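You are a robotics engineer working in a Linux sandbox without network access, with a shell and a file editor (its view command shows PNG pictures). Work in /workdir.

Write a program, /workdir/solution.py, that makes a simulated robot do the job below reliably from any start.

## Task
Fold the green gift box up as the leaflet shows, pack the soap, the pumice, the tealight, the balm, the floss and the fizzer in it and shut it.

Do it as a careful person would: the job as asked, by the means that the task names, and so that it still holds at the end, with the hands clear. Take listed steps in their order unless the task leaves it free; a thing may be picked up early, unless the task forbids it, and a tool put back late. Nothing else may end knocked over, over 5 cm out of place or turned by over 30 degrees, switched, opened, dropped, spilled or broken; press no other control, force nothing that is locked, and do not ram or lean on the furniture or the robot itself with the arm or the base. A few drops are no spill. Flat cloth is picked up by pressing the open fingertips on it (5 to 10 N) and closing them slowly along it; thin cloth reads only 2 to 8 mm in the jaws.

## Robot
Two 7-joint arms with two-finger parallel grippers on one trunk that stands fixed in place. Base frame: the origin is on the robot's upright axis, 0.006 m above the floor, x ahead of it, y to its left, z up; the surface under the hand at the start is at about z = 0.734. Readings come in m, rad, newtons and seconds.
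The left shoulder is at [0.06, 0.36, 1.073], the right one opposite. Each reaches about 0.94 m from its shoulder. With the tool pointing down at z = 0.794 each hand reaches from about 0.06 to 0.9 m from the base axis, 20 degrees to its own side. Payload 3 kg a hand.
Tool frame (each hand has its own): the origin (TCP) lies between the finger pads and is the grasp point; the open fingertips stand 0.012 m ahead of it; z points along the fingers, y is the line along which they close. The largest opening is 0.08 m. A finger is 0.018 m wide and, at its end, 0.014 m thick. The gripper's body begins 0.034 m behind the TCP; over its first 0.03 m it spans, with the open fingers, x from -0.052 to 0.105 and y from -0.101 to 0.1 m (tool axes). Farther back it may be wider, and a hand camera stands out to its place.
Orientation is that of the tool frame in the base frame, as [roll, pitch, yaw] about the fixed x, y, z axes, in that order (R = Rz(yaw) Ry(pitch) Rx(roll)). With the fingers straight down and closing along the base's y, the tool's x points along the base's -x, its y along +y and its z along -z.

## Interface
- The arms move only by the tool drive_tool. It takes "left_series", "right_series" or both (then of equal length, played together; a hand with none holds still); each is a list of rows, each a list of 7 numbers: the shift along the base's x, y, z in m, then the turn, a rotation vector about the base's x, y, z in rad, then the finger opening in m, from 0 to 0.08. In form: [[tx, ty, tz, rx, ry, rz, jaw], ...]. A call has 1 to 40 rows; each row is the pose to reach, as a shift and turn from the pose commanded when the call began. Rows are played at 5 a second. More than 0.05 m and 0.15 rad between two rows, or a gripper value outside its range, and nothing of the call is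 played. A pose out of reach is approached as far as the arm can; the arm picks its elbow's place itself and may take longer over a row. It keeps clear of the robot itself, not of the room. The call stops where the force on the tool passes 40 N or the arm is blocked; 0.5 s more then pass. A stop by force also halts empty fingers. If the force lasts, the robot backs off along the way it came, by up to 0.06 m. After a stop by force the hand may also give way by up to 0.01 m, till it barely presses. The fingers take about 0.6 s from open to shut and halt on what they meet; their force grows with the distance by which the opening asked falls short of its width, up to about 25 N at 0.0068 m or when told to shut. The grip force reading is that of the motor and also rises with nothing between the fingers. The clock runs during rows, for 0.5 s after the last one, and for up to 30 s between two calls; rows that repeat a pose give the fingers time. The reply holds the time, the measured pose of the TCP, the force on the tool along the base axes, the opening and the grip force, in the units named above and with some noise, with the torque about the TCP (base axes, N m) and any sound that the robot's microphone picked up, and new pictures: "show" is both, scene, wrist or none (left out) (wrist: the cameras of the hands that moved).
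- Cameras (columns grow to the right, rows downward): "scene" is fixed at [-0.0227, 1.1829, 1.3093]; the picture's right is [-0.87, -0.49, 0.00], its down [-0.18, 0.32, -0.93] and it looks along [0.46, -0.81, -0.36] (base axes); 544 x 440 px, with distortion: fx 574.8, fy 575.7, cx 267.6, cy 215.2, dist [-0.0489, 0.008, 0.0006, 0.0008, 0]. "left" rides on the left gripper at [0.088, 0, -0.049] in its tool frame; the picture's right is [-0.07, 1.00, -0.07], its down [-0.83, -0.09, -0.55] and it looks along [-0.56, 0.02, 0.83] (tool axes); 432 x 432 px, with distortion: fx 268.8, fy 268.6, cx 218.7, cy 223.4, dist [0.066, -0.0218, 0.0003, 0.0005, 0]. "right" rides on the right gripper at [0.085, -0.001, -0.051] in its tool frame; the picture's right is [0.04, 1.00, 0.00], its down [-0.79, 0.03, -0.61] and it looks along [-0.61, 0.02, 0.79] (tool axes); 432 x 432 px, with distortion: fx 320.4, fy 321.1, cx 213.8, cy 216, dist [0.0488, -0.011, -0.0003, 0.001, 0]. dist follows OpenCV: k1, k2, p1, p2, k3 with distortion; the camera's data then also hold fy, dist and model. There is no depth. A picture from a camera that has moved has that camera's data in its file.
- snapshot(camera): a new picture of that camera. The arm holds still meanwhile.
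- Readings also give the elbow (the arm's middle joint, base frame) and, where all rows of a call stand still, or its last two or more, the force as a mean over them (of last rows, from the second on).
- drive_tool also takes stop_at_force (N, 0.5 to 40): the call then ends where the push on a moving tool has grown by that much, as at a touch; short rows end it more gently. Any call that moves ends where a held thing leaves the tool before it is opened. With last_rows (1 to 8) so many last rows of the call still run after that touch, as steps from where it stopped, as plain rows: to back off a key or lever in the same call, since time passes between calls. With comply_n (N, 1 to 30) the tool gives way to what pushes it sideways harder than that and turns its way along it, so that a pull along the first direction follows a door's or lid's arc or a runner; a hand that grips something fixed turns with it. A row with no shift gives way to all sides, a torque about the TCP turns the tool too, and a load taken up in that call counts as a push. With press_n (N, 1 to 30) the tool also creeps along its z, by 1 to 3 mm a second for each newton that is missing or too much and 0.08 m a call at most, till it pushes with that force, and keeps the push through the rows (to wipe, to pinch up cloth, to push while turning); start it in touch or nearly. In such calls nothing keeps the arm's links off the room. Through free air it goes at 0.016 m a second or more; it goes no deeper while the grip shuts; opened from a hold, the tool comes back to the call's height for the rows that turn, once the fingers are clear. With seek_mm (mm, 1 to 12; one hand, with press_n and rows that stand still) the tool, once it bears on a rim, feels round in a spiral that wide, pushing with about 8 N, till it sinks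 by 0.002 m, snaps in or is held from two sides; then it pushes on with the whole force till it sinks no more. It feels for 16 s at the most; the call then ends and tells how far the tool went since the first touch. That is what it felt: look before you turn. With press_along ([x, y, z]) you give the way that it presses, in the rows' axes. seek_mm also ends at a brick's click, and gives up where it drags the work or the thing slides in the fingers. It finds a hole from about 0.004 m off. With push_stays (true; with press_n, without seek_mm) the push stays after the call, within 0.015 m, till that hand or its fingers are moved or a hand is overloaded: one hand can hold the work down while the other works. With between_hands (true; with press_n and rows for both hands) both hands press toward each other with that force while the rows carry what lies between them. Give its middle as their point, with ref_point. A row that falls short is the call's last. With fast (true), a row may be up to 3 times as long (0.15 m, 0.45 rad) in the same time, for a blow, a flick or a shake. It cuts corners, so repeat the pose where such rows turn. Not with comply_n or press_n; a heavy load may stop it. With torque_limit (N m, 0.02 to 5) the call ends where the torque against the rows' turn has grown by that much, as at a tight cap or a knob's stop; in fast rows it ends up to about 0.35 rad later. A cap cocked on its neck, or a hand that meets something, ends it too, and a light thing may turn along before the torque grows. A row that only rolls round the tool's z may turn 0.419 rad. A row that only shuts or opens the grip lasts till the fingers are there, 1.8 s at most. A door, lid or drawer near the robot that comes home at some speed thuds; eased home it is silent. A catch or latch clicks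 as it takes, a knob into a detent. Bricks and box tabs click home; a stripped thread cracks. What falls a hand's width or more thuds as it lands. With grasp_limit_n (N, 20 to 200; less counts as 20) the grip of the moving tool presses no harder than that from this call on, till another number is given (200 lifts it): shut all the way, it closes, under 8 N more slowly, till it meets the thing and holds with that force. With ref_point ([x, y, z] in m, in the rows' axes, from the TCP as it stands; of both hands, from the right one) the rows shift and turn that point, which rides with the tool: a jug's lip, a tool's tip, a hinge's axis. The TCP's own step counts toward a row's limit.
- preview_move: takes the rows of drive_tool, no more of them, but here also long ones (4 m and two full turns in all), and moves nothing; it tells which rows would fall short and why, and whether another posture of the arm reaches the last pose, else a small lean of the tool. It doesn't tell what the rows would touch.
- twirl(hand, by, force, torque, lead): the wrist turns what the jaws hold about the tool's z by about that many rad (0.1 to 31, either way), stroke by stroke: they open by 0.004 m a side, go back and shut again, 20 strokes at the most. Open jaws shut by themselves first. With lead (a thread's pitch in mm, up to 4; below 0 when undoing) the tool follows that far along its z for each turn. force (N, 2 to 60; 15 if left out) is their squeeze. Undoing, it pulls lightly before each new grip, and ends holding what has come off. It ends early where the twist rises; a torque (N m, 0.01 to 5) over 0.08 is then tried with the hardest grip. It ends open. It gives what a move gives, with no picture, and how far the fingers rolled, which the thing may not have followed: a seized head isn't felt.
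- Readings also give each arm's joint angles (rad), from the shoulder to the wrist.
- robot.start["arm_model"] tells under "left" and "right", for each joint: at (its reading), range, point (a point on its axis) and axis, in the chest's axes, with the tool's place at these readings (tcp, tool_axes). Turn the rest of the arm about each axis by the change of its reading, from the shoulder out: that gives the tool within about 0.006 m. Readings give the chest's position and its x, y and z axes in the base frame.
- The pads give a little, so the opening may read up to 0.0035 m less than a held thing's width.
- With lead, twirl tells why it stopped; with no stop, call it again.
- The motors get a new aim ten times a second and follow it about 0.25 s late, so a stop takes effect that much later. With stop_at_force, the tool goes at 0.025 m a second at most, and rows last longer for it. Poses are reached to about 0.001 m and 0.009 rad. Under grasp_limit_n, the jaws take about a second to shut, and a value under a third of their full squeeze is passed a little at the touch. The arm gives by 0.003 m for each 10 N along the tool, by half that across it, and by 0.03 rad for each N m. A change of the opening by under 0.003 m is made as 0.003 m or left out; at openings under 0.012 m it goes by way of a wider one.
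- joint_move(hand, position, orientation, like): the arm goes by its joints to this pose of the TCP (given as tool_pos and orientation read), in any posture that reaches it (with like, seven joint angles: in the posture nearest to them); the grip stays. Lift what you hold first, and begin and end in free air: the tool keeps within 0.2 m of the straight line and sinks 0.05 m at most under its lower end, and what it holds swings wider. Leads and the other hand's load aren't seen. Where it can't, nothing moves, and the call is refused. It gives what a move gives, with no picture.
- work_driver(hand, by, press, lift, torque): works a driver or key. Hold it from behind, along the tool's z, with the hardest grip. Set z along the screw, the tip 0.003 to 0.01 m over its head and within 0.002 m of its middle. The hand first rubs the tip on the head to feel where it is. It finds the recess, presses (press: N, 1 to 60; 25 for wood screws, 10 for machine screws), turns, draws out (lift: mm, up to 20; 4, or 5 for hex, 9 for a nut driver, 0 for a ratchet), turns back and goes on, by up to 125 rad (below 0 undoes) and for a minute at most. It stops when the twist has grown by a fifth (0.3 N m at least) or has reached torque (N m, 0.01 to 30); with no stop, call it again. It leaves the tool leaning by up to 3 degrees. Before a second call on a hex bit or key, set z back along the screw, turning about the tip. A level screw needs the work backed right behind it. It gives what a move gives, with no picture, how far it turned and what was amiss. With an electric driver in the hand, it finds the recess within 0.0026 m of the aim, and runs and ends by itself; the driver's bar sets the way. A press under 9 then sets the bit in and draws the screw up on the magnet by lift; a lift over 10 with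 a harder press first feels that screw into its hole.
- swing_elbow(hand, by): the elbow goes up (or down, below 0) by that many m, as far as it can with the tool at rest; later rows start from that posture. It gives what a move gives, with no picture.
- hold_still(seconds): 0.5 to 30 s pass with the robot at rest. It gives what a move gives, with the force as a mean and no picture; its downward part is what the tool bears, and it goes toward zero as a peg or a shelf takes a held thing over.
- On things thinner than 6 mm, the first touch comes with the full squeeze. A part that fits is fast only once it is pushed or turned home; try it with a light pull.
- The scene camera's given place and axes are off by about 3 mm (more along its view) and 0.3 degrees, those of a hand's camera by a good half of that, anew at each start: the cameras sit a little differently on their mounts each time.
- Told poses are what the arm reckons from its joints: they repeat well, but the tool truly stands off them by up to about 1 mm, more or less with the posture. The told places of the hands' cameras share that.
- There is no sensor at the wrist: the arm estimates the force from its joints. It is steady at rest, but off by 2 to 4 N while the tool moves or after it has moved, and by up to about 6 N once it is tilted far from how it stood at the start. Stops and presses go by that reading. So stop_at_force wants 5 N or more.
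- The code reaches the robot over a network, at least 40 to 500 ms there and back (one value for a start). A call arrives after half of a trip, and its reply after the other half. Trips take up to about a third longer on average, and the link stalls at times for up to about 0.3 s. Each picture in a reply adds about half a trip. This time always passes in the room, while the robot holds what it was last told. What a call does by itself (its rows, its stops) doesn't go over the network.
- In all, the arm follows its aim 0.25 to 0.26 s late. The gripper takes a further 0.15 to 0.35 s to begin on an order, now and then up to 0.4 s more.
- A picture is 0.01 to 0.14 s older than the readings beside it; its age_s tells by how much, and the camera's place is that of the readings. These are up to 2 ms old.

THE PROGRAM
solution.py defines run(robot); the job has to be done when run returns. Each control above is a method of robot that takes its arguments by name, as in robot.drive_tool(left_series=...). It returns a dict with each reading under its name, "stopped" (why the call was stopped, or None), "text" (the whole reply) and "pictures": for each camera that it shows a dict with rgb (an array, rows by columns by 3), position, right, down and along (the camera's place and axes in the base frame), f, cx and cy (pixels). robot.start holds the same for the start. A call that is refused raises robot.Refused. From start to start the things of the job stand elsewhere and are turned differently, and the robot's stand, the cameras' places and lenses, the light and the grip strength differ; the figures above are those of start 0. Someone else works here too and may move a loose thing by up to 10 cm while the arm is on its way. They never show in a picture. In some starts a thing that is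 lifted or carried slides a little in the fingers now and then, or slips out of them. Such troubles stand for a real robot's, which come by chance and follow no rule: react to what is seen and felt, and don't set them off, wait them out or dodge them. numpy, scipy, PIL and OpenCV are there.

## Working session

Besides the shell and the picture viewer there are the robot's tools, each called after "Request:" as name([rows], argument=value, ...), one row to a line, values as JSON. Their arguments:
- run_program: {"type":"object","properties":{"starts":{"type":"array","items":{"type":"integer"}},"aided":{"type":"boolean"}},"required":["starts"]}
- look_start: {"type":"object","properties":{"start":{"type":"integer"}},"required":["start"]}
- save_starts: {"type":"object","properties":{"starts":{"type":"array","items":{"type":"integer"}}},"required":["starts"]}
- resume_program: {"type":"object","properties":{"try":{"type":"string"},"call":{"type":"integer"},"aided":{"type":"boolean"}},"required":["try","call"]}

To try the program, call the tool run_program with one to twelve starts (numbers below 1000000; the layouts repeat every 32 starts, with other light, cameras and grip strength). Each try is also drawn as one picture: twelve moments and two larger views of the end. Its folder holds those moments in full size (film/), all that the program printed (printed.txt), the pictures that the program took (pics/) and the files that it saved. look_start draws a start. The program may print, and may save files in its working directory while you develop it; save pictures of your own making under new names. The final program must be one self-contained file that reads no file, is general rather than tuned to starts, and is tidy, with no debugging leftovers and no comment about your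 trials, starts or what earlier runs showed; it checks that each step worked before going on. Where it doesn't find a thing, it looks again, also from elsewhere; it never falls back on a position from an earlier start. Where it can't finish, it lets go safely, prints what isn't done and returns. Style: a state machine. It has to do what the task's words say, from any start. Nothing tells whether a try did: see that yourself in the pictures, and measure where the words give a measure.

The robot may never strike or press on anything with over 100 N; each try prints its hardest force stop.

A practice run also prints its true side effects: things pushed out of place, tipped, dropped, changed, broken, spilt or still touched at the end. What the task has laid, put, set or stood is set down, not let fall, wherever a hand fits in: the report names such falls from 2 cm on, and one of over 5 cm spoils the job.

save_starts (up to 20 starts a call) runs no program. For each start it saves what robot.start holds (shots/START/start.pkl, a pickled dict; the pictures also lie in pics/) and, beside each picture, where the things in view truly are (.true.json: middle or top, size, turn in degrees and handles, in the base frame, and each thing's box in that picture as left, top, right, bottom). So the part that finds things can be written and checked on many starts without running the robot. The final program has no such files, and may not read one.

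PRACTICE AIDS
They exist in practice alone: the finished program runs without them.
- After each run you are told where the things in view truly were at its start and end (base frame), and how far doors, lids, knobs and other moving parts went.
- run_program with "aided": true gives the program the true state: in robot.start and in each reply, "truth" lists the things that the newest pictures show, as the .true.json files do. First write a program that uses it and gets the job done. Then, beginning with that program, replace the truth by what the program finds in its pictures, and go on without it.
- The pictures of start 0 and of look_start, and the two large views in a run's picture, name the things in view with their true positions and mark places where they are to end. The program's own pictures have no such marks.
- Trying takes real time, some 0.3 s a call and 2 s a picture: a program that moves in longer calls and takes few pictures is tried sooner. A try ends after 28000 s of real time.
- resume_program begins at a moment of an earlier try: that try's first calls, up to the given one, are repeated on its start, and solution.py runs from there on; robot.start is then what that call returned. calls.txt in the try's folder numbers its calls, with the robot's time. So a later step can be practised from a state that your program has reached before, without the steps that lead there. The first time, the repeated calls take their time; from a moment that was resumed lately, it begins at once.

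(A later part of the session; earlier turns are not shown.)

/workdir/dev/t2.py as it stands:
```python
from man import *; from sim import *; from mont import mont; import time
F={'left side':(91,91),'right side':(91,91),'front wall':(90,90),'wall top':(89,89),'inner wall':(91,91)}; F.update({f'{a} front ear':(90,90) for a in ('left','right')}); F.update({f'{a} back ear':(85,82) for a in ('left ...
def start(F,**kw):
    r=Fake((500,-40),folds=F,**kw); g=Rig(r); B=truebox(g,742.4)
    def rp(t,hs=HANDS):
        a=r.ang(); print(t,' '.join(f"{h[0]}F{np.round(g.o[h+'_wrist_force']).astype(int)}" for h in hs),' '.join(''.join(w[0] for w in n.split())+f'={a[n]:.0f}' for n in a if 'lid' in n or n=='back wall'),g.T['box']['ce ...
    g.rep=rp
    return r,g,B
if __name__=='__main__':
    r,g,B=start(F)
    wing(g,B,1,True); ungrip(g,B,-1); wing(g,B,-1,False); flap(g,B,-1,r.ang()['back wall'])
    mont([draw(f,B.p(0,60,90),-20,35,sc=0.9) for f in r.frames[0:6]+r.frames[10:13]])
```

```bash
cd /workdir; cat solution.py; cat dev/v1.py; cat dev/l dev/f
```

```text
import sys; sys.path.insert(0,'/workdir/dev')
from man import *
def run(robot):
    tolog()
    g=Rig(robot); D=dict(survey=[],close={},start=robot.start)
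    g.go({h:g.up(h,1075) for h in HANDS})
    for cx,cy,tx,ty in ((400,450,470,450),(600,450,720,450),(600,160,720,140),(400,160,470,140)):
        o=g.go({h:g.lookpose(h,(cx,k*cy,1150),(tx,k*ty,740)) for h,k in zip(HANDS,(1,-1))},v=45,hold=1,show='wrist')
        D['survey']+=[o['pictures'][h] for h in HANDS]
    D['T']=dict(g.T); z=g.T['box']['centre'][2]*1000-1.5
    g.go({h:pose((480,k*330,z+160),180,jaw=80) for h,k in zip(HANDS,(1,-1))},v=45)
    for n in ('soap','pumice','tealight','balm','floss','fizzer'):
        t=g.T[n]; p=np.array(t['centre'])*1000; h='left' if p[1]>-40 else 'right'; k=1 if h=='left' else -1
        o=g.go({h:pose((p[0],p[1],z+75),(t['yaw']-90)%180+90,jaw=80),other(h):pose((480,-k*330,z+160),180,jaw=80)},v=45,hold=1,show='none')
        o=robot.snapshot(camera=h)
        D['close'][n]=(o['pictures'][h],o.get('truth'),g.q[h])
    pickle.dump(D,open('data.pkl','wb'))
from main import *
import pickle,glob,time
np.set_printoptions(precision=1,suppress=True,linewidth=200)
for f in sorted(glob.glob('/workdir/runs/044_*/data.pkl')):
    D=pickle.load(open(f,'rb')); T=D['T']; z=T['box']['centre'][2]*1000-1.5; t=time.time()
    V=[View(p) for p in D['survey']]
    E=find_table_edge([V[:2]+V[6:],V[2:6]],z); B=find_blank(V,z)
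    print(f.split('/')[3],E.origin[0],round(E.yaw,1),(B.origin-np.array(T['box']['centre'])*1000)[:2],round(wrap(B.yaw-T['box']['yaw']),1),round(B.support(V),2),E.local(B.origin)[:2],round(time.time()-t,1),[ (B.snapped([v]).origin-B.origin)[:2] for v in V[4:]])
#!/bin/bash
cd /workdir/runs; for d in $(ls -d */ | tail -${1:-1}); do echo "== $d"; cut -c1-${2:-220} $d/log.txt; done
#!/bin/bash
cut -c1-220 | sed 's/|r e[^w]*w[0-9.]*//; s/[lr]be=[0-9]* //g; s/b|r:f+=[0-9]* //; s/l|r:f-=[0-9]*//'
```

```bash
cd /workdir && for r in 025 038 039 040 042 043; do echo "== $r"; ls runs/${r}_start2; done; ls runs/044_start1; sed -n 1,60p dev/t3.py
```

```text
== 025
calls.txt
film
film.png
log.txt
pics
printed.txt
solution.py
== 038
calls.txt
film
film.png
log.txt
pics
printed.txt
solution.py
== 039
calls.txt
film
film.png
log.txt
pics
printed.txt
solution.py
== 040
calls.txt
film
film.png
log.txt
pics
printed.txt
solution.py
== 042
calls.txt
film
film.png
log.txt
pics
printed.txt
solution.py
== 043
calls.txt
film
film.png
log.txt
pics
printed.txt
solution.py
calls.txt
data.pkl
film
film.png
log.txt
pics
printed.txt
solution.py
from t2 import *
import sys
kw=dict(load=0.12); kw.update(eval('dict(%s)'%(sys.argv[1] if len(sys.argv)>1 else '')))
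F.update({'back wall':(33,33),'lid flap':(56,56),'left lid wing':(56,56),'right lid wing':(56,56),'left side':(90,90),'right side':(92,92)})
r,g,B=start(F,**kw); r.top[r.names.index('back wall')]=np.radians(79)
shut1(g,B,1); shut2(g,B,1)
mont([draw(r.frames[i],B.p(0,0,70),-50,25,sc=1.3,skip=('wrist',)) for i in (1,3,6,8,9,10,11,13,14)])
```

```bash
cd /workdir && for r in 025 038 039 040 042 043; do echo "== $r"; cat runs/${r}_start2/solution.py; done; cut -c1-200 runs/025_start2/log.txt | head -70
```

```text
== 025
import sys; sys.path.insert(0,'/workdir/dev')
from man import *
def run(robot):
    tolog()
    g=Rig(robot); B=truebox(g,742.4)
    for k in (-1,1): side_up(g,B,k); B=truebox(g,742.4)
    shift_tray(g,B,Box((387+108,-40),-90,742.4)); B=truebox(g,742.4); print(B.c,B.yaw)
    for k in (1,-1): ears(g,B,k)
    B=truebox(g,742.4)
    shift_tray(g,B,B)
== 038
import sys; sys.path.insert(0,'/workdir/dev')
from man import *
def run(robot):
    tolog()
    g=Rig(robot); B=truebox(g,742.4); print(B.c,B.yaw); k=-1; h='left'; o='right'
    keys=set(robot.start)
    def rp(t):
        a,b,c=[g.T[n]['now'] for n in ('front wall','wall top','inner wall')]
        y=-64-38*cosd(a)-7*cosd(a+b)-38*cosd(a+b+c); z=1.5+38*sind(a)+7*sind(a+b)+38*sind(a+b+c)
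        print(t,g.o[h+'_finger_force'],g.o[h+'_width'],g.o[h+'_wrist_force'],g.o[o+'_wrist_force'],[a,b,c],V(y,z),set(g.o)-keys,g.T['box']['centre'],g.T['box']['foot_top_z'])
    def F(j,z=6,x=62,t=12): return B.side(k,x,-60.5,z,t,j,(0,0,12))
    def P(z): return B.side(-k,62,-58,z,12,0,(0,7,12))
    g.go({o:[B.side(1,70,40,80,12,0),P(65),P(50)],h:[F(30,70),F(30,40),F(30)]},v=15)
    for j in (13,0): g.go({h:[F(j)]},v=3,show='both',hold=2); rp(j)
    g.go({o:P(33)},v=2.5,hold=2,show='both'); rp('press')
    for j in (13,):
        g.go({h:[F(j)]},v=3,show='both',hold=2); rp(j)
    g.go({o:P(30)},v=2.5,hold=12,show='both'); rp('press')
    g.go({o:P(60)},v=5,hold=2,show='both'); rp('rel')
== 039
import sys; sys.path.insert(0,'/workdir/dev')
from man import *
def run(robot):
    tolog()
    g=Rig(robot); g.late=True; B=truebox(g,742.4); print(B.c,B.yaw)
    g.go({h:g.up(h,B.c[2]+90) for h in HANDS})
    wing(g,B,1,True); ungrip(g,B,-1); B=truebox(g,742.4); wing(g,B,-1,False); flap(g,B,-1,g.T['back wall']['now']); ungrip(g,B,1)
== 040
import sys; sys.path.insert(0,'/workdir/dev')
from man import *
def run(robot):
    tolog()
    g=Rig(robot); g.late=True; B=truebox(g,742.4); print(B.c,B.yaw)
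    pack(g,B,dict(soap=((594,-245),-68,35,18),pumice=((498,-224),-56,40,19),tealight=((531,-448),None,41,17),balm=((578,200),None,40,19),floss=((712,224),-158,41,17),fizzer=((531,302),None,39,19)))
== 042
import sys; sys.path.insert(0,'/workdir/dev')
from man import *
def run(robot):
    tolog()
    g=Rig(robot); g.late=True; B=truebox(g,742.4); print(B.c,B.yaw)
    g.go({h:[g.up(h,900),B.side(k,170,0,170,0,40)] for h,k in (('left',-1),('right',1))},grasp_limit_n=200)
    shut1(g,B,1); shut2(g,B,1)
    g.go({h:[g.up(h,900),B.side(k,100,0,200,0,80)] for h,k in (('left',-1),('right',1))},show='both',hold=20); g.rep('end')
== 043
import sys; sys.path.insert(0,'/workdir/dev')
from man import *
def run(robot):
    tolog()
    g=Rig(robot); g.late=True; B=truebox(g,742.4); print(B.c,B.yaw); k=1; h='right'
    def F(y,z): return B.side(k,15,y,z,15,80,(-8.7,0,12),daz=-90)
    g.go({'left':[g.q['left']+V(5,0,10,0,0,0,0),g.q['left']+V(10,60,110,0,0,0,0)]},v=8,show='both',hold=10); g.rep('Roff')
    g.go({h:[F(-40,80),F(-40,62)]},v=10)
    for z in (44,41,38,35): g.go({h:F(-40,z+4.5)},v=2.5,hold=3,show='both'); g.rep(f'z{z}')
    g.go({h:F(-40,100)},v=10,hold=10,show='both'); g.rep('rel')
    g.go({h:[g.up(h,900),B.side(k,100,0,200,0,80)] for h,k in (('left',-1),('right',1))},show='both',hold=20); g.rep('end')
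    robot.hold_still(seconds=20); g.go({h:g.up(h,950)},show='both'); g.rep('end')
3 side  |l e[ 0.1  1.4 -1. ] F[-2  4 -1] w0.0 |r e[ 1.3 -0.   7.7] F[-2 -6 18] w29.8 ls=120 ([0.413, -0.04, 0.744], -90.0, 0)
4 side 140  |l e[ 0.1  1.9 -0.1] F[-1  5  1] w0.0 |r e[ 1.4 -0.   7.7] F[-2 -6 20] w29.8 ls=135 ([0.413, -0.04, 0.744], -90.0, 0)
5 side 162  |l e[0.1 3.8 5.1] F[-7 13 16] w0.0 |r e[ 1.5 -0.1  7.7] F[-1 -8 19] w29.8 lbe=-24 lfe=-24 ls=146 ([0.413, -0.04, 0.744], -90.0, 0)
7 rel  |l e[ 1.1 -0.  -0.1] F[-1 -1 -2] w0.0 |r e[-0.1  0.2 -0.7] F[-1 -2 -2] w30.0 lbe=-30 lfe=-30 ls=91 ([0.414, -0.04, 0.744], -90.0, 0)
10 side  |l e[1.8 0.  7.2] F[-3  3 18] w30.0 |r e[ 0.3 -1.5 -1. ] F[ 0 -5  0] w0.0 lbe=-30 ls=91 rs=123 ([0.415, -0.039, 0.744], -90.0, 0)
11 side 140  |l e[1.9 0.1 7.2] F[-2  4 18] w30.0 |r e[-0.1 -2.2  1.1] F[ 1 -6  2] w0.0 lbe=-30 ls=91 rbe=-2 rfe=-2 rs=136 ([0.415, -0.039, 0.744], -90.0, 0)
12 side 162  |l e[2.  0.2 7.2] F[-2  5 18] w30.0 |r e[ 0.2 -3.7  5.5] F[ -3 -17  20] w0.0 lbe=-30 ls=91 rbe=-29 rfe=-29 rs=148 ([0.415, -0.039, 0.744], -90.0, 0)
14 rel  |l e[ 0.7  0.2 -0.8] F[-1 -1 -2] w30.0 |r e[ 0.9 -0.9 -0.3] F[1 2 2] w0.0 lbe=-30 lfe=-30 ls=91 rbe=-37 rfe=-37 rs=93 ([0.415, -0.039, 0.744], -90.0, 0)
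17 clamp  |l e[ 0.6 -0.5 -0.4] F[-2  0 -2] w0.0 |r e[-0.1  0.2 -0.1] F[ 2 -2  1] w0.0 lbe=-30 lfe=-30 ls=91 rbe=-37 rfe=-37 rs=93 ([0.415, -0.039, 0.744], -90.0, 0)
20 rel  |l e[ 0.3  0.4 -0.4] F[-2  1 -2] w0.0 |r e[-0.4 -0.3 -0.9] F[-1 -1  0] w0.0 lbe=-23 lfe=-30 ls=91 rbe=-29 rfe=-37 rs=93 ([0.466, -0.04, 0.744], -90.0, 0)
[466.5 -40.2 742.4] -90.0
24 ear a  |r e[-0.8  0.4 -0.2] F[-2 -2  1] w0.0 lbe=-23 lfe=-30 ls=91 rfe=80 rs=88 ([0.467, -0.04, 0.744], -90.0, 0)
25 ear b  |r e[0.2 0.  1.4] F[1 0 3] w0.0 lbe=-23 lfe=-30 ls=91 rfe=157 rs=92 ([0.468, -0.04, 0.744], -89.0, 0)
26 ear rel  |r e[ 0.2 -0.3 -0.1] F[0 0 2] w0.0 lbe=-23 lfe=-30 ls=91 rfe=87 rs=92 ([0.468, -0.04, 0.744], -89.0, 0)
28 ear a  |r e[-0.1  0.6  0.3] F[-1  1  1] w0.0 lbe=-23 lfe=-30 ls=91 rbe=86 rfe=87 rs=89 ([0.468, -0.04, 0.744], -89.0, 0)
29 ear b  |r e[-0.5  0.   0.4] F[2 0 1] w0.0 lbe=-23 lfe=-30 ls=91 rbe=155 rfe=87 rs=85 ([0.468, -0.04, 0.744], -89.0, 0)
30 ear rel  |r e[-0.2 -0.6 -0.1] F[ 0 -1  1] w0.0 lbe=-23 lfe=-30 ls=91 rbe=86 rs=84 ([0.468, -0.041, 0.744], -89.0, 0)
35 ear a  |l e[ 0.   0.4 -0.5] F[-2  0 -1] w0.0 lfe=82 ls=87 rbe=82 rfe=87 rs=84 ([0.468, -0.04, 0.744], -89.0, 0)
36 ear b  |l e[ 0.6 -0.   1. ] F[-3 -1  1] w0.0 lbe=-23 lfe=163 ls=91 rbe=82 rfe=87 rs=84 ([0.469, -0.04, 0.744], -90.0, 0)
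37 ear rel  |l e[ 0.4 -0.5 -0.3] F[-2  1 -1] w0.0 lfe=90 ls=91 rbe=82 rfe=87 rs=84 ([0.469, -0.04, 0.744], -90.0, 0)
39 ear a  |l e[0.7 0.1 0.3] F[ 2 -2  1] w0.0 lbe=83 lfe=90 ls=86 rbe=82 rfe=87 rs=84 ([0.469, -0.04, 0.744], -90.0, 0)
40 ear b  |l e[ 0.1 -0.1 -0.2] F[-1 -2 -1] w0.0 lbe=156 lfe=90 ls=86 rbe=82 rfe=87 rs=84 ([0.469, -0.04, 0.744], -89.0, 0)
41 ear rel  |l e[-0.3  0.5 -0. ] F[-2 -2  0] w0.0 lbe=86 lfe=90 ls=84 rbe=82 rfe=87 rs=84 ([0.469, -0.04, 0.744], -89.0, 0)
45 clamp  |l e[ 0.3 -0.3 -0.5] F[-2 -1  0] w0.0 |r e[ 0.3  0.1 -0.3] F[ 0 -2  0] w0.0 lbe=86 lfe=90 ls=88 rbe=82 rfe=87 rs=87 ([0.469, -0.039, 0.744], -89.0, 0)
48 rel  |l e[ 0.2  0.3 -0.5] F[-2  1 -1] w0.0 |r e[-0.4 -0.7 -0.7] F[ 0 -1 -1] w0.0 lbe=86 lfe=90 ls=88 rbe=82 rfe=87 rs=87 ([0.469, -0.039, 0.744], -89.0, 0)
```

View /workdir/start0/pics/000_scene.png

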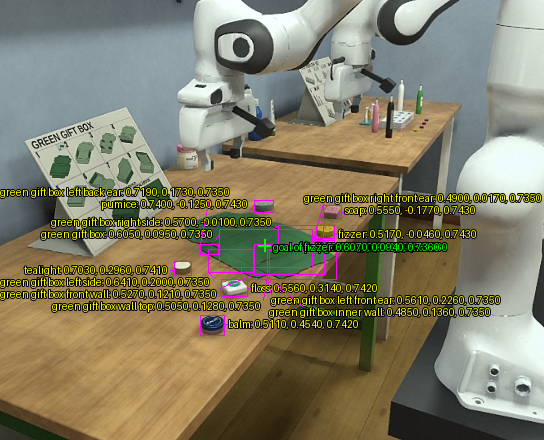

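```bash
cd /workdir && for r in 036 037 038 039; do echo "== $r"; [ $r -lt 38 ] && tail -n +4 runs/${r}_start2/solution.py; cut -c1-190 runs/${r}_start2/log.txt | sed 's/[lr][bf]e=[0-9]* //g' | head -40; done
```

```text
== 036
    tolog()
    g=Rig(robot); B=truebox(g,742.4); print(B.c,B.yaw); k=-1; h='left'
    keys=set(robot.start)
    def rp(t):
        a,b,c=[g.T[n]['now'] for n in ('front wall','wall top','inner wall')]
        y=-64-38*cosd(a)-7*cosd(a+b)-38*cosd(a+b+c); z=1.5+38*sind(a)+7*sind(a+b)+38*sind(a+b+c)
        print(t,g.o[h+'_finger_force'],g.o[h+'_width'],g.o[h+'_wrist_force'],[a,b,c],V(y,z),set(g.o)-keys,len(g.o['text'].split('\n')),g.T['box']['centre'],g.T['box']['foot_top_z'])
    def F(j,z=5,x=50,t=8): return B.side(k,x,-65.5+j/2,z,t,j,(0,0,12))
    g.q[h][6]=16
    for j in (13,10,7):
        g.go({h:[F(j)]},v=3,show='both',hold=2); rp(j)
    g.go({h:[F(13)]},v=3,show='both',hold=2); rp(13)
    H=hold(g,B,1,x=50,y=20,tilt=8)
    g.go({'right':H[:2]}); g.go({'right':H[2]-V(0,0,3,0,0,0,0)},v=2.5)
    def G(y,z): return B.side(k,50,y,z,8,30,(0,15,12))
    g.go({h:G(-48,5)},v=3,hold=2); g.go({h:G(-48,22)},v=5,show='both'); rp('a')
    g.go({h:G(-58,22)},v=2,hold=2,show='both'); rp('push')
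    for z in (16,10,5):
        g.go({h:G(-58,z)},v=2,hold=2,show='both'); rp(z)
    g.go({h:G(-48,5)},v=2,hold=2,show='both'); rp('rel')
[498.  -38.4 742.4] -90.0
13 8.8 0.0143 [-1.6, -0.2, 4.7] [89.1, 72.3, 100.0] [-52.3   4.2] set() 22 [0.499, -0.038, 0.744] [0.742, 0.745]
10 7.8 0.0112 [0.9, -0.1, 2.7] [89.6, 71.0, 106.1] [-55.5   3.9] set() 22 [0.499, -0.038, 0.744] [0.742, 0.745]
7 12.4 0.0092 [-1.2, -0.6, 0.7] [89.9, 71.6, 108.5] [-57.4   3.7] set() 22 [0.499, -0.038, 0.744] [0.742, 0.745]
13 0.0 0.0133 [-0.7, -0.9, 2.4] [89.6, 70.3, 107.6] [-56.    3.9] set() 22 [0.5, -0.039, 0.744] [0.742, 0.745]
a 0.0 0.0302 [-0.5, 0.1, -1.2] [89.6, 70.1, 107.5] [-55.8   4. ] set() 20 [0.5, -0.038, 0.744] [0.742, 0.745]
push 3.1 0.0311 [5.4, -2.3, -0.7] [89.6, 70.0, 107.5] [-55.8   4. ] set() 22 [0.5, -0.038, 0.744] [0.742, 0.745]
16 2.6 0.0309 [4.3, -1.0, 4.6] [89.6, 70.1, 107.4] [-55.8   4. ] set() 22 [0.5, -0.038, 0.744] [0.742, 0.745]
10 1.9 0.0308 [2.8, -0.6, 4.4] [89.6, 70.1, 107.4] [-55.8   4. ] set() 22 [0.5, -0.038, 0.744] [0.742, 0.745]
5 2.1 0.0309 [2.9, 0.1, 3.8] [89.6, 70.1, 107.4] [-55.8   4. ] set() 22 [0.5, -0.038, 0.744] [0.742, 0.745]
rel 0.1 0.0302 [-0.9, -1.4, -1.2] [89.6, 70.1, 107.4] [-55.8   4. ] set() 22 [0.5, -0.038, 0.744] [0.742, 0.745]
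== 037
    tolog()
    g=Rig(robot); B=truebox(g,742.4); print(B.c,B.yaw); k=-1; h='left'; o='right'
    keys=set(robot.start)
    def rp(t):
        a,b,c=[g.T[n]['now'] for n in ('front wall','wall top','inner wall')]
        y=-64-38*cosd(a)-7*cosd(a+b)-38*cosd(a+b+c); z=1.5+38*sind(a)+7*sind(a+b)+38*sind(a+b+c)
        print(t,g.o[h+'_finger_force'],g.o[h+'_width'],g.o[h+'_wrist_force'],g.o[o+'_wrist_force'],[a,b,c],V(y,z),set(g.o)-keys,g.T['box']['centre'],g.T['box']['foot_top_z'])
    def F(j,z=6,x=62,t=12): return B.side(k,x,-60.5,z,t,j,(0,0,12))
    def P(z): return B.side(-k,62,-58,z,12,0,(0,7,12))
    g.go({o:[B.side(1,70,40,80,12,0),P(65),P(50)],h:[F(30,70),F(30,40),F(30)]},v=15)
    g.go({o:P(33)},v=2.5,hold=2,show='both'); rp('press')
    for j in (13,7,13,7,13):
        g.go({h:[F(j)]},v=3,show='both',hold=2); rp(j)
    g.go({o:P(60)},v=5,hold=2,show='both'); rp('rel')
[499.  -37.6 742.4] -90.0
press 0.1 0.0302 [-1.7, -0.9, -1.1] [-4.7, -3.2, 27.3] [90.6, 69.4, 108.4] [-56.    3.9] {"right joints allow a turn about the tool's z of"} [0.499, -0.038, 0.744] [0.742, 0.745]
13 0.1 0.0133 [-1.3, -0.1, -1.3] [-4.8, -3.3, 27.3] [90.6, 69.4, 108.4] [-56.    3.9] set() [0.499, -0.038, 0.744] [0.742, 0.745]
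7 14.2 0.0101 [-4.5, 0.5, 0.5] [-4.5, -3.3, 27.1] [90.7, 69.3, 108.4] [-55.9   3.9] set() [0.499, -0.037, 0.744] [0.742, 0.745]
13 0.1 0.0132 [-0.5, 0.3, -1.4] [-4.6, -3.1, 27.0] [90.7, 69.3, 108.5] [-56.    3.9] set() [0.499, -0.037, 0.744] [0.742, 0.745]
7 15.7 0.0102 [0.7, -1.1, -0.5] [-4.4, -3.6, 27.1] [90.7, 69.3, 108.4] [-55.9   3.9] set() [0.5, -0.038, 0.744] [0.742, 0.745]
13 0.0 0.0132 [-0.8, -0.8, 0.0] [-4.4, -3.5, 26.7] [90.7, 69.4, 108.4] [-56.    3.9] set() [0.5, -0.038, 0.744] [0.742, 0.745]
rel 0.0 0.0132 [-0.7, -0.9, 0.1] [0.0, 1.2, 0.9] [89.5, 70.4, 107.4] [-56.    3.9] {"right joints allow a turn about the tool's z of"} [0.5, -0.038, 0.744] [0.742, 0.745]
== 038
[499.  -37.6 742.4] -90.0
13 0.1 0.0133 [-0.8, -0.3, -0.4] [0.8, 0.9, -0.6] [89.6, 70.3, 107.5] [-56.    3.9] set() [0.499, -0.038, 0.744] [0.742, 0.745]
0 39.9 0.0092 [-0.8, -0.2, -0.6] [0.7, 0.7, -0.6] [90.0, 70.6, 109.6] [-57.5   3.8] set() [0.501, -0.037, 0.744] [0.742, 0.745]
press 40.1 0.0092 [2.7, -0.8, -0.1] [-7.4, -2.1, 24.6] [90.5, 71.8, 108.5] [-57.5   3.6] {"right joints allow a turn about the tool's z of"} [0.501, -0.036, 0.744] [0.742, 0.745]
   TEXT 5 ['heard: click, click']
13 0.0 0.0132 [-1.3, -0.5, -0.8] [-4.8, -0.6, 21.6] [90.7, 85.8, 93.1] [-56.3   1.9] {'heard'} [0.501, -0.036, 0.744] [0.742, 0.745]
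press 0.0 0.0132 [-1.0, -0.6, -0.9] [-6.7, -0.5, 28.7] [90.7, 87.9, 93.1] [-57.7   1.7] {"right joints allow a turn about the tool's z of"} [0.501, -0.036, 0.744] [0.742, 0.745]
rel 0.0 0.0132 [-1.1, -0.7, -1.1] [-0.3, 0.4, 0.1] [89.2, 88.0, 90.9] [-56.3   1.9] {"right joints allow a turn about the tool's z of"} [0.501, -0.037, 0.744] [0.742, 0.745]
== 039
[501.4 -36.6 742.4] -89.0
4 tilt  |l e[0.4 0.  0. ] F[ 1 -1  1] w9.5 |r e[-0.3  0.3  0.5] F[-1  0  1] w79.9 iw=93 ([0.499, -0.036, 0.765], -89.0, 20)
6 level  |l e[ 0.3 -1.1  1.2] F[-2  2  0] w9.5 |r e[-0.6  0.5 -0.1] F[ 2  1 -2] w79.9 l=12 rlw=4 ([0.505, -0.037, 0.75], -88.0, 4)
8 up  |l e[ 0.4 -0.   2.4] F[-2 -1  6] w9.5 |r e[ 0.2 -0.1  0. ] F[ 0 -1 -1] w79.9 iw=93 l=9 rlw=3 ([0.504, -0.037, 0.747], -89.0, 2)
9 pinch  |l e[0.2 0.2 2.4] F[-2 -1  3] w9.4 |r e[-0.1 -0.5  0.1] F[3 0 1] w2.8 iw=93 l=2 ([0.503, -0.037, 0.746], -89.0, 2)
10 twist  |l e[-0.3  0.3  2.2] F[-3  3  6] w9.4 |r e[ 0.2 -1.3  0. ] F[ 2 -4  0] w2.8 iw=93 lf=-10 rlw=104 ([0.501, -0.037, 0.745], -90.0, 1)
12 rel  |l e[0.2 0.1 2. ] F[-2  1  5] w9.5 |r e[ 0.5 -0.6  0.9] F[2 0 0] w24.8 bw=44 iw=93 rlw=56 ([0.503, -0.036, 0.744], -89.0, 0)
20 up  |l e[ 0.8 -0.7 -0.2] F[-2  0  0] w79.9 |r e[-0.6  0.3  2.4] F[ 0 -2  6] w9.5 iw=93 l=5 wt=87 ([0.503, -0.036, 0.745], -89.0, 1)
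21 pinch  |l e[ 0.3  0.  -0.5] F[-2  1 -2] w2.8 |r e[-0.7  0.2  2.4] F[ 0 -3  6] w9.5 iw=93 l=3 wt=87 ([0.503, -0.036, 0.745], -89.0, 1)
22 twist  |l e[ 0.4  1.1 -0.2] F[ 3  3 -2] w2.8 |r e[-0.7 -0.7  2.7] F[-2 -5  9] w9.5 iw=93 llw=104 l=4 lf=-7 wt=87 ([0.502, -0.036, 0.745], -88.0, 1)
24 rel  |l e[-0.1 -0.7  0. ] F[ 0 -1 -2] w24.8 |r e[-0.6  0.2  2.4] F[0 0 5] w9.4 bw=44 iw=93 llw=56 wt=87 ([0.503, -0.037, 0.744], -89.0, 0)
26 straddle  |l e[-0.1 -0.  -0.1] F[-2  0  0] w69.9 |r e[-0.7  0.3  2.3] F[-1  0  5] w9.4 iw=93 llw=56 wt=87 ([0.503, -0.037, 0.744], -89.0, 0)
27 pinch  |l e[3.  1.  4.5] F[4 0 5] w2.8 |r e[-1.1  0.   2.3] F[-2 -2  5] w9.5 iw=93 llw=56 l=3 lf=47 wt=87 ([0.503, -0.037, 0.744], -89.0, 0)
28 fold  |l e[-1.  -1.  -0.8] F[-5 -1 -2] w4.3 |r e[0.8 0.1 2.5] F[ 4 -2  7] w9.5 bw=19 iw=93 llw=56 lf=103 wt=87 ([0.505, -0.037, 0.744], -89.0, 0)
29 back  |l e[-0.1  0.2  0.6] F[0 0 0] w40.0 |r e[-0.4  0.1  2.4] F[0 0 7] w9.4 iw=93 llw=56 lf=56 wt=87 ([0.503, -0.037, 0.744], -89.0, 0)
30 rel  |l e[-0.4 -0.  -0.4] F[-2 -1 -2] w40.0 |r e[-0.4  0.1  2.4] F[1 0 6] w9.4 bw=33 iw=93 llw=56 lf=56 wt=87 ([0.503, -0.037, 0.744], -89.0, 0)
```

```bash
cd /workdir && for r in 040 042 043; do echo "== $r"; cut -c1-190 runs/${r}_start2/log.txt | sed 's/[lr][bf]e=[0-9]* //g' | head -40; done; grep -l front1 runs/0*/solution.py
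```

```text
== 040
[503.1 -36.9 742.4] -89.0
pumice [0.6, -2.0, -0.9] [1.3, -2.9, -1.9] 17.9
5 down  |r e[-0.2  0.8  0. ] F[ 1 -1  1] w37.7 bw=33 rlw=56 wt=86 ([0.503, -0.037, 0.744], -89.0, 0)
7 placed  |r e[-0.7  0.5  0.1] F[ 1 -1  0] w42.7 bw=33 iw=92 rlw=56 wt=86 ([0.503, -0.037, 0.744], -89.0, 0)
soap [-0.1, -0.9, 0.3] [1.3, -1.3, 1.2] 19.4
12 down  |r e[-0.2  1.  -0.3] F[1 0 1] w34.2 bw=33 iw=92 wt=86 ([0.503, -0.037, 0.744], -89.0, 0)
14 placed  |r e[-0.4  0.4 -0.3] F[ 2 -1 -1] w39.2 bw=33 iw=92 wt=86 ([0.503, -0.037, 0.744], -89.0, 0)
balm [-1.6, -0.4, 0.8] [0.1, 0.4, -0.7] 19.4
19 down  |l e[-0.1  0.2  0.4] F[-1 -2  1] w38.9 bw=33 iw=92 wt=86 ([0.503, -0.037, 0.744], -89.0, 0)
21 placed  |l e[ 0.3 -0.4  0.8] F[0 0 0] w44.0 bw=33 iw=92 rlw=56 wt=86 ([0.503, -0.037, 0.744], -89.0, 0)
fizzer [-0.5, 0.3, -1.8] [-1.1, -1.7, -0.3] 18.0
26 down  |l e[ 0.4 -0.6  0.1] F[ 2 -2  0] w37.2 bw=33 iw=92 wt=86 ([0.503, -0.037, 0.744], -89.0, 0)
28 placed  |l e[-0.2  0.2  0.9] F[-1  0  0] w42.3 bw=33 iw=92 wt=86 ([0.503, -0.037, 0.744], -89.0, 0)
floss [-1.5, -0.1, -0.7] [1.4, -1.1, -1.9] 19.2
33 down  |l e[-0.7 -0.   0.5] F[0 0 3] w40.5 bw=33 iw=92 llw=56 wt=86 ([0.503, -0.037, 0.744], -89.0, 0)
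35 placed  |l e[-0.2 -0.1  0.1] F[-1 -3 -1] w45.4 bw=33 iw=92 llw=56 wt=86 ([0.503, -0.037, 0.744], -89.0, 0)
tealight [-0.3, 0.0, 0.0] [0.4, -1.6, -0.4] 18.2
40 down  |r e[-0.2  0.5  0.6] F[-1 -2  1] w39.3 bw=33 iw=92 llw=56 wt=86 ([0.503, -0.037, 0.744], -89.0, 0)
42 placed  |r e[-0.5  0.6  0.4] F[-1 -2  0] w44.2 bw=33 iw=93 wt=86 ([0.503, -0.035, 0.744], -89.0, 0)
== 042
[503.  -34.8 742.4] -89.0
4 up  |l e[ 0.8 -0.1  8.2] F[ 1  2 18] w0.0 |r e[-0.5 -0.6 -0.5] F[ 2 -1  2] w66.1 l=7 lf=57 rlw=56 ([0.503, -0.035, 0.744], -89.0, 0)
5 over  |l e[ 0.7 -0.1  8.1] F[ 1  2 18] w0.0 |r e[-0.9 -0.1  0.7] F[0 0 6] w66.2 l=38 lf=59 rlw=56 ([0.503, -0.035, 0.744], -89.0, 0)
6 free  |l e[-0.5 -0.1 -0.2] F[ 0  0 -1] w0.0 |r e[-0.9  0.1  0.4] F[0 1 3] w66.4 llw=56 l=40 lf=57 rlw=56 ([0.503, -0.034, 0.744], -89.0, 0)
7 squeeze  |l e[ 0.2  2.1 -0.6] F[0 6 1] w0.0 |r e[ 0.3 -1.8 -0.1] F[ 0 -7  4] w66.4 llw=94 l=39 lf=56 rlw=86 ([0.511, -0.033, 0.744], -93.0, 0)
8 phi44  |l e[ 0.7  1.5 -0.1] F[ 0  4 -2] w0.0 |r e[ 0.8 -1.6  0.9] F[ 2 -5  3] w66.4 llw=94 l=44 lf=56 rlw=89 ([0.512, -0.034, 0.744], -93.0, 0)
9 phi34  |l e[ 0.2  1.3 -0.3] F[ 0  5 -1] w0.0 |r e[ 0.4 -1.3  0.5] F[ 2 -4  3] w66.5 llw=94 l=55 lf=56 rlw=91 ([0.509, -0.035, 0.744], -93.0, 0)
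10 phi24  |l e[0.6 0.8 0.2] F[1 3 0] w0.0 |r e[ 0.3 -2.2 -0. ] F[ 1 -2  2] w66.4 llw=94 l=66 lf=56 rlw=91 ([0.507, -0.036, 0.744], -93.0, 0)
11 unsqueeze  |l e[ 0.1 -0.1  0. ] F[ 0  0 -1] w0.0 |r e[-0.4  0.5 -0. ] F[2 1 2] w66.4 llw=87 l=66 lf=56 rlw=87 ([0.506, -0.039, 0.744], -92.0, 0)
13 rear  |l e[1.2 0.3 1.4] F[2 2 4] w79.9 |r e[-0.3  0.3 -0.3] F[1 1 0] w66.1 bw=91 llw=87 l=69 lf=56 rlw=87 ([0.502, -0.039, 0.744], -91.0, 0)
14 front  |l e[0.1 0.1 1.1] F[-1  1  4] w79.9 |r e[-1.   0.2 -0.9] F[ 1 -1  0] w79.9 bw=91 llw=87 l=70 lf=56 ([0.501, -0.039, 0.744], -91.0, 0)
15 push  |l e[1.8 0.6 0.7] F[4 0 1] w79.9 |r e[-1.9  0.5 -1. ] F[-3 -2 -1] w79.9 bw=90 llw=87 l=71 lf=106 ([0.503, -0.041, 0.744], -89.0, 0)
16 in  |l e[2.8 0.1 4.2] F[5 1 7] w79.9 |r e[-2.1  0.5  0.2] F[-5 -2  2] w79.9 bw=87 llw=87 l=82 lf=102 rlw=87 ([0.503, -0.041, 0.744], -89.0, 0)
17 back  |l e[ 1.  -0.2  3.2] F[1 1 9] w79.9 |r e[-0.6  0.2 -0. ] F[ 1 -2  0] w79.9 bw=87 llw=87 l=87 lf=90 rlw=87 ([0.501, -0.041, 0.744], -89.0, 0)
   TEXT 18 ['right hand out of reach, approached as far as the arm can: row 3 (row 3: the arm would meet the other arm; short by 0.013 m and 0.0 rad)']
== 043
[501.2 -40.8 742.4] -89.0
1 Roff  |l e[-1.3  0.5 -3.5] F[-2  1 -1] w79.9 |r e[ 0.   0.1 -0.3] F[ 0 -2  1] w79.9 bw=87 llw=87 l=87 lf=90 rlw=87 ([0.501, -0.041, 0.744], -89.0, 0)
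3 z44  |l e[-1.3  0.5 -3.4] F[-1  1 -1] w79.9 |r e[-0.1  0.1  0.9] F[-3 -3  2] w79.9 bw=86 llw=87 l=91 lf=88 rlw=87 ([0.502, -0.041, 0.744], -89.0, 0)
4 z41  |l e[-1.3  0.5 -3.4] F[-2  1 -1] w79.9 |r e[-0.4  0.1  0.1] F[ 1 -4  2] w79.9 bw=86 llw=87 l=92 lf=86 ([0.502, -0.041, 0.744], -89.0, 0)
5 z38  |l e[-1.4  0.5 -3.4] F[-1  1 -1] w79.9 |r e[-0.2  0.2  1.2] F[ 1 -2  3] w79.9 bw=86 llw=87 l=93 lf=86 ([0.502, -0.041, 0.744], -89.0, 0)
6 z35  |l e[-1.5  0.5 -3.3] F[-2  1 -1] w79.9 |r e[-0.2  0.2  4.1] F[-1 -4  9] w79.9 bw=87 llw=87 l=93 lf=86 ([0.502, -0.041, 0.744], -89.0, 0)
7 rel  |l e[-1.3  0.5 -3.5] F[-1  1 -2] w79.9 |r e[ 0.  -0.7 -1. ] F[ 0 -2  0] w79.9 bw=87 llw=87 l=93 lf=86 rlw=87 ([0.501, -0.041, 0.744], -89.0, 0)
8 end  |l e[-0.8  0.1 -3.4] F[ 0  0 -1] w79.9 |r e[ 0.6 -0.2 -0.5] F[1 0 2] w79.9 bw=87 llw=87 l=93 lf=86 rlw=87 ([0.501, -0.041, 0.744], -89.0, 0)
9 end  |l e[-0.9  0.1 -3.4] F[ 0  0 -1] w79.9 |r e[ 0.6 -0.1 -0.8] F[ 0 -2  2] w79.9 bw=87 llw=87 l=93 lf=86 rlw=87 ([0.501, -0.041, 0.744], -89.0, 0)
runs/023_start2/solution.py
runs/026_start2/solution.py
```

```bash
cd /workdir && for r in 026 027 028 029 030 031 032 033 034 035; do echo "== $r"; tail -n +4 runs/${r}_start2/solution.py | cut -c1-150 | head -8; done 2>&1 | head -70;  cut -c1-190 runs/026_start2/log.txt | head -30; cut -c1-190 runs/035_start2/log.txt | sed 's/[lr][bf]e=[0-9]* //g' | head -20; cat runs/043_start2/printed.txt | tail -20
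```

```text
== 026
    tolog()
    g=Rig(robot); B=truebox(g,742.4)
    shift_tray(g,B,Box((387+108,-40),-90,742.4)); B=truebox(g,742.4); print(B.c,B.yaw)
    front1(g,B,-1); front2(g,B,-1)
== 027
    tolog()
    g=Rig(robot); B=truebox(g,742.4); print(B.c,B.yaw)
    B0=Box((495,-38.5),-91,742.4)
    g.q['left']=B0.side(-1,50,-57+25*cosd(70)+1.5*sind(70),39.5-25*sind(70)+1.5*cosd(70)+1.5,10,40,(0,20,12))
    front3(g,B,-1)
== 028
    tolog()
    g=Rig(robot); B=truebox(g,742.4); print(B.c,B.yaw)
    B0=Box((495,-38.5),-91,742.4)
    g.q['left']=B0.side(-1,50,-57+25*cosd(70)+1.5*sind(70),39.5-25*sind(70)+1.5*cosd(70)+1.5,10,40,(0,20,12))
    g.q['right']=hold(g,B0,1,x=36,y=86,tilt=6,jaw=80)[2]-V(0,0,2,0,0,0,0)
    front3(g,B,-1)
== 029
    tolog()
    g=Rig(robot); B=truebox(g,742.4); print(B.c,B.yaw)
    B0=Box((495,-38.5),-91,742.4)
    g.q['left']=B0.side(-1,50,-57+25*cosd(70)+1.5*sind(70),39.5-25*sind(70)+1.5*cosd(70)+1.5,10,40,(0,20,12))
    g.q['right']=hold(g,B0,1,x=36,y=86,tilt=6,jaw=80)[2]-V(0,0,2,0,0,0,0)
    front3(g,B,-1)
== 030
    tolog()
    g=Rig(robot); B=truebox(g,742.4); print(B.c,B.yaw)
    B0=Box((495,-38.5),-91,742.4)
    g.q['left']=B0.side(-1,50,-57+25*cosd(70)+1.5*sind(70),39.5-25*sind(70)+1.5*cosd(70)+1.5,10,40,(0,20,12))
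    g.q['right']=hold(g,B0,1,x=36,y=86,tilt=6,jaw=80)[2]-V(0,0,2,0,0,0,0)
    front3(g,B,-1)
== 031
    tolog()
    g=Rig(robot); B=truebox(g,742.4); print(B.c,B.yaw)
    front4(g,B,-1)
== 032
    tolog()
    g=Rig(robot); B=truebox(g,742.4); print(B.c,B.yaw)
    front4(g,B,-1)
== 033
    tolog()
    g=Rig(robot); B=truebox(g,742.4); print(B.c,B.yaw); k=-1; h='left'
    def F(y,z,j,x=0,t=0): return B.side(k,x,y,z,t,j,(0,j/2,12))
    g.go({'right':B.side(1,220,40,120,0,80)})
    def look():
        g.go({h:[g.up(h,B.c[2]+110),g.lookpose(h,B.p(-30,20,110),B.p(-30,-57,0),(1,0,0))]},show='wrist'); print(g.q[h])
        g.go({h:[g.up(h,B.c[2]+110),F(-45,100,30)]})
    look()
== 034
    tolog()
    g=Rig(robot); B=truebox(g,742.4); print(B.c,B.yaw); k=-1; h='left'
    def F(y,z,j,x=0,t=0): return B.side(k,x,y,z,t,j,(0,j/2,12))
    g.go({'right':B.side(1,220,40,120,0,80)})
    def look():
        g.go({h:[g.up(h,B.c[2]+80),B.pose(-10,-60,52,125,0,0,80)]},show='wrist'); print(g.q[h])
        g.go({h:[F(-45,70,30)]})
    look()
== 035
    tolog()
    g=Rig(robot); B=truebox(g,742.4); print(B.c,B.yaw); k=-1; h='left'
    def F(z,j,x=0,t=0,y=-60.5): return B.side(k,x,y,z,t,j,(0,0,12))
    def rp(t): g.rep(t,[h]); print('   ',g.o[h+'_finger_force'],[g.T[n]['now'] for n in ('front wall','wall top','inner wall')])
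    g.go({'right':B.side(1,220,40,120,0,80)})
    g.go({h:[F(70,30),F(16,30)]},v=15)
    g.go({h:[F(16,14)]},hold=2)
    g.go({h:[F(16,0)]},hold=4,show='both'); rp('pinch')
3 clamp  |l e[ 0.9  0.9 -0.3] F[-1  4 -2] w0.0 |r e[ 0.5 -1.1  0.4] F[ 0 -6  0] w0.0 lbe=86 ls=92 rbe=82 rs=92 ([0.469, -0.038, 0.744], -90.0, 0)
6 rel  |l e[ 0.7 -0.7  0. ] F[-2  0  0] w0.0 |r e[ 0.4  0.  -0.7] F[ 2 -2  0] w0.0 lbe=86 lfe=90 ls=92 rbe=82 rfe=87 rs=92 ([0.495, -0.039, 0.744], -91.0, 0)
[495.  -38.5 742.4] -91.0
9 f1  |l e[ 0.2 -0.9  1. ] F[-7  0  3] w35.7 |r e[3.  0.9 7.6] F[ 1 -1 13] w79.8 fw=87 iw=2 lfe=90 ls=91 rbe=82 wt=3 ([0.497, -0.039, 0.744], -91.0, 0)
10 f1 rel  |l e[ 0.8 -0.4  0.6] F[-1  0  1] w36.0 |r e[3.  0.9 7.6] F[ 1 -2 12] w79.8 iw=2 lfe=90 ls=91 rbe=82 rs=92 wt=1 ([0.497, -0.039, 0.744], -91.0, 0)
12 e(60, 0, 35)  |l e[ 0.5 -0.5  0.5] F[-2  0 -1] w39.9 fw=63 iw=2 lfe=90 rbe=82 rs=92 wt=2 ([0.497, -0.039, 0.744], -91.0, 0)
13 e(90, 0, 35, 5)  |l e[ 0.4 -0.6 -0.4] F[-4  0 -1] w39.8 fw=84 iw=3 lfe=90 rbe=82 rs=92 wt=4 ([0.497, -0.039, 0.744], -91.0, 0)
14 e(90, 20, 35)  |l e[-0.4 -0.4  0.2] F[-5 -1  0] w39.6 fw=91 iw=7 lfe=90 rbe=82 rs=92 wt=10 ([0.497, -0.038, 0.744], -91.0, 0)
15 e(90, 45, 36)  |l e[-1.1 -0.3  0.8] F[-7  0  2] w39.3 fw=91 iw=12 lfe=101 ls=91 rbe=82 wt=28 ([0.497, -0.038, 0.744], -91.0, 0)
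16 e(90, 70, 40)  |l e[-0.6 -0.4  0.5] F[-6  1  2] w39.5 fw=92 iw=11 lfe=106 ls=91 rbe=82 wt=58 ([0.498, -0.038, 0.744], -91.0, 0)
17 e(0,)  |l e[-0.5 -1.   1.1] F[-5  1  4] w39.5 fw=92 iw=10 lfe=106 ls=91 rbe=82 wt=78 ([0.498, -0.038, 0.744], -91.0, 0)
18 e(25,)  |l e[ 1.4 -0.8  2.9] F[ 0 -2  6] w40.0 fw=91 iw=10 lfe=98 ls=91 rbe=82 wt=95 ([0.498, -0.038, 0.744], -91.0, 0)
19 e(50,)  |l e[ 3.4 -0.9  3.3] F[2 1 6] w40.5 fw=91 iw=27 lfe=95 ls=92 rbe=82 wt=99 ([0.498, -0.038, 0.744], -91.0, 0)
20 e(70,)  |l e[ 3.6 -1.2  2.9] F[ 4 -1  4] w40.7 fw=91 iw=47 lfe=93 ls=92 rbe=82 wt=99 ([0.497, -0.038, 0.744], -91.0, 0)
[499.  -37.6 742.4] -90.0
4 pinch  |l e[ 0.6 -0.1  0.1] F[ 1  1 -1] w9.2 fw=90 iw=110 ls=91 rs=92 wt=70 ([0.501, -0.037, 0.744], -90.0, 0)
    39.8 [90.0, 70.0, 110.1]
5 z12  |l e[ 0.8 -0.7  4. ] F[-2  3  8] w9.2 fw=90 iw=110 ls=91 rs=92 wt=70 ([0.501, -0.038, 0.744], -90.0, 0)
    40.1 [90.0, 70.0, 110.1]
6 z8  |l e[ 0.9 -0.6  8.1] F[-4  3 18] w9.2 fw=90 iw=110 ls=91 rs=92 wt=70 ([0.501, -0.038, 0.744], -90.0, 0)
    40.0 [90.2, 70.0, 110.1]
7 z4  |l e[ 1.1 -0.6 11.9] F[-7  7 28] w9.2 fw=90 iw=110 ls=91 rs=92 wt=70 ([0.501, -0.038, 0.744], -90.0, 0)
    39.8 [90.5, 70.3, 109.8]
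8 z0  |l e[ 1.2 -0.7 15.7] F[-9  9 33] w9.2 fw=91 iw=109 ls=91 rs=92 wt=71 ([0.501, -0.038, 0.744], -90.0, 0)
    39.9 [90.6, 71.1, 109.0]
9 back  |l e[ 1.2 -0.8  9.6] F[-6  5 20] w9.2 fw=90 iw=108 ls=91 rs=92 wt=72 ([0.501, -0.038, 0.744], -90.0, 0)
    39.7 [90.4, 72.1, 108.1]
10 open  |l e[ 1.1 -0.7  9.4] F[ 0 -1  0] w30.2 fw=90 iw=108 ls=91 rs=92 wt=70 ([0.501, -0.038, 0.744], -90.0, 0)
    0.1 [89.6, 70.3, 107.5]
time: 228.6
left_tool_pos: [0.4389, -0.0375, 0.8245]
left_orientation: [-3.141, -0.002, 1.564]
left_wrist_force: [-0.6, 0.0, 0.1]
left_ft_torque: [-0.03, -0.07, -0.08]
```

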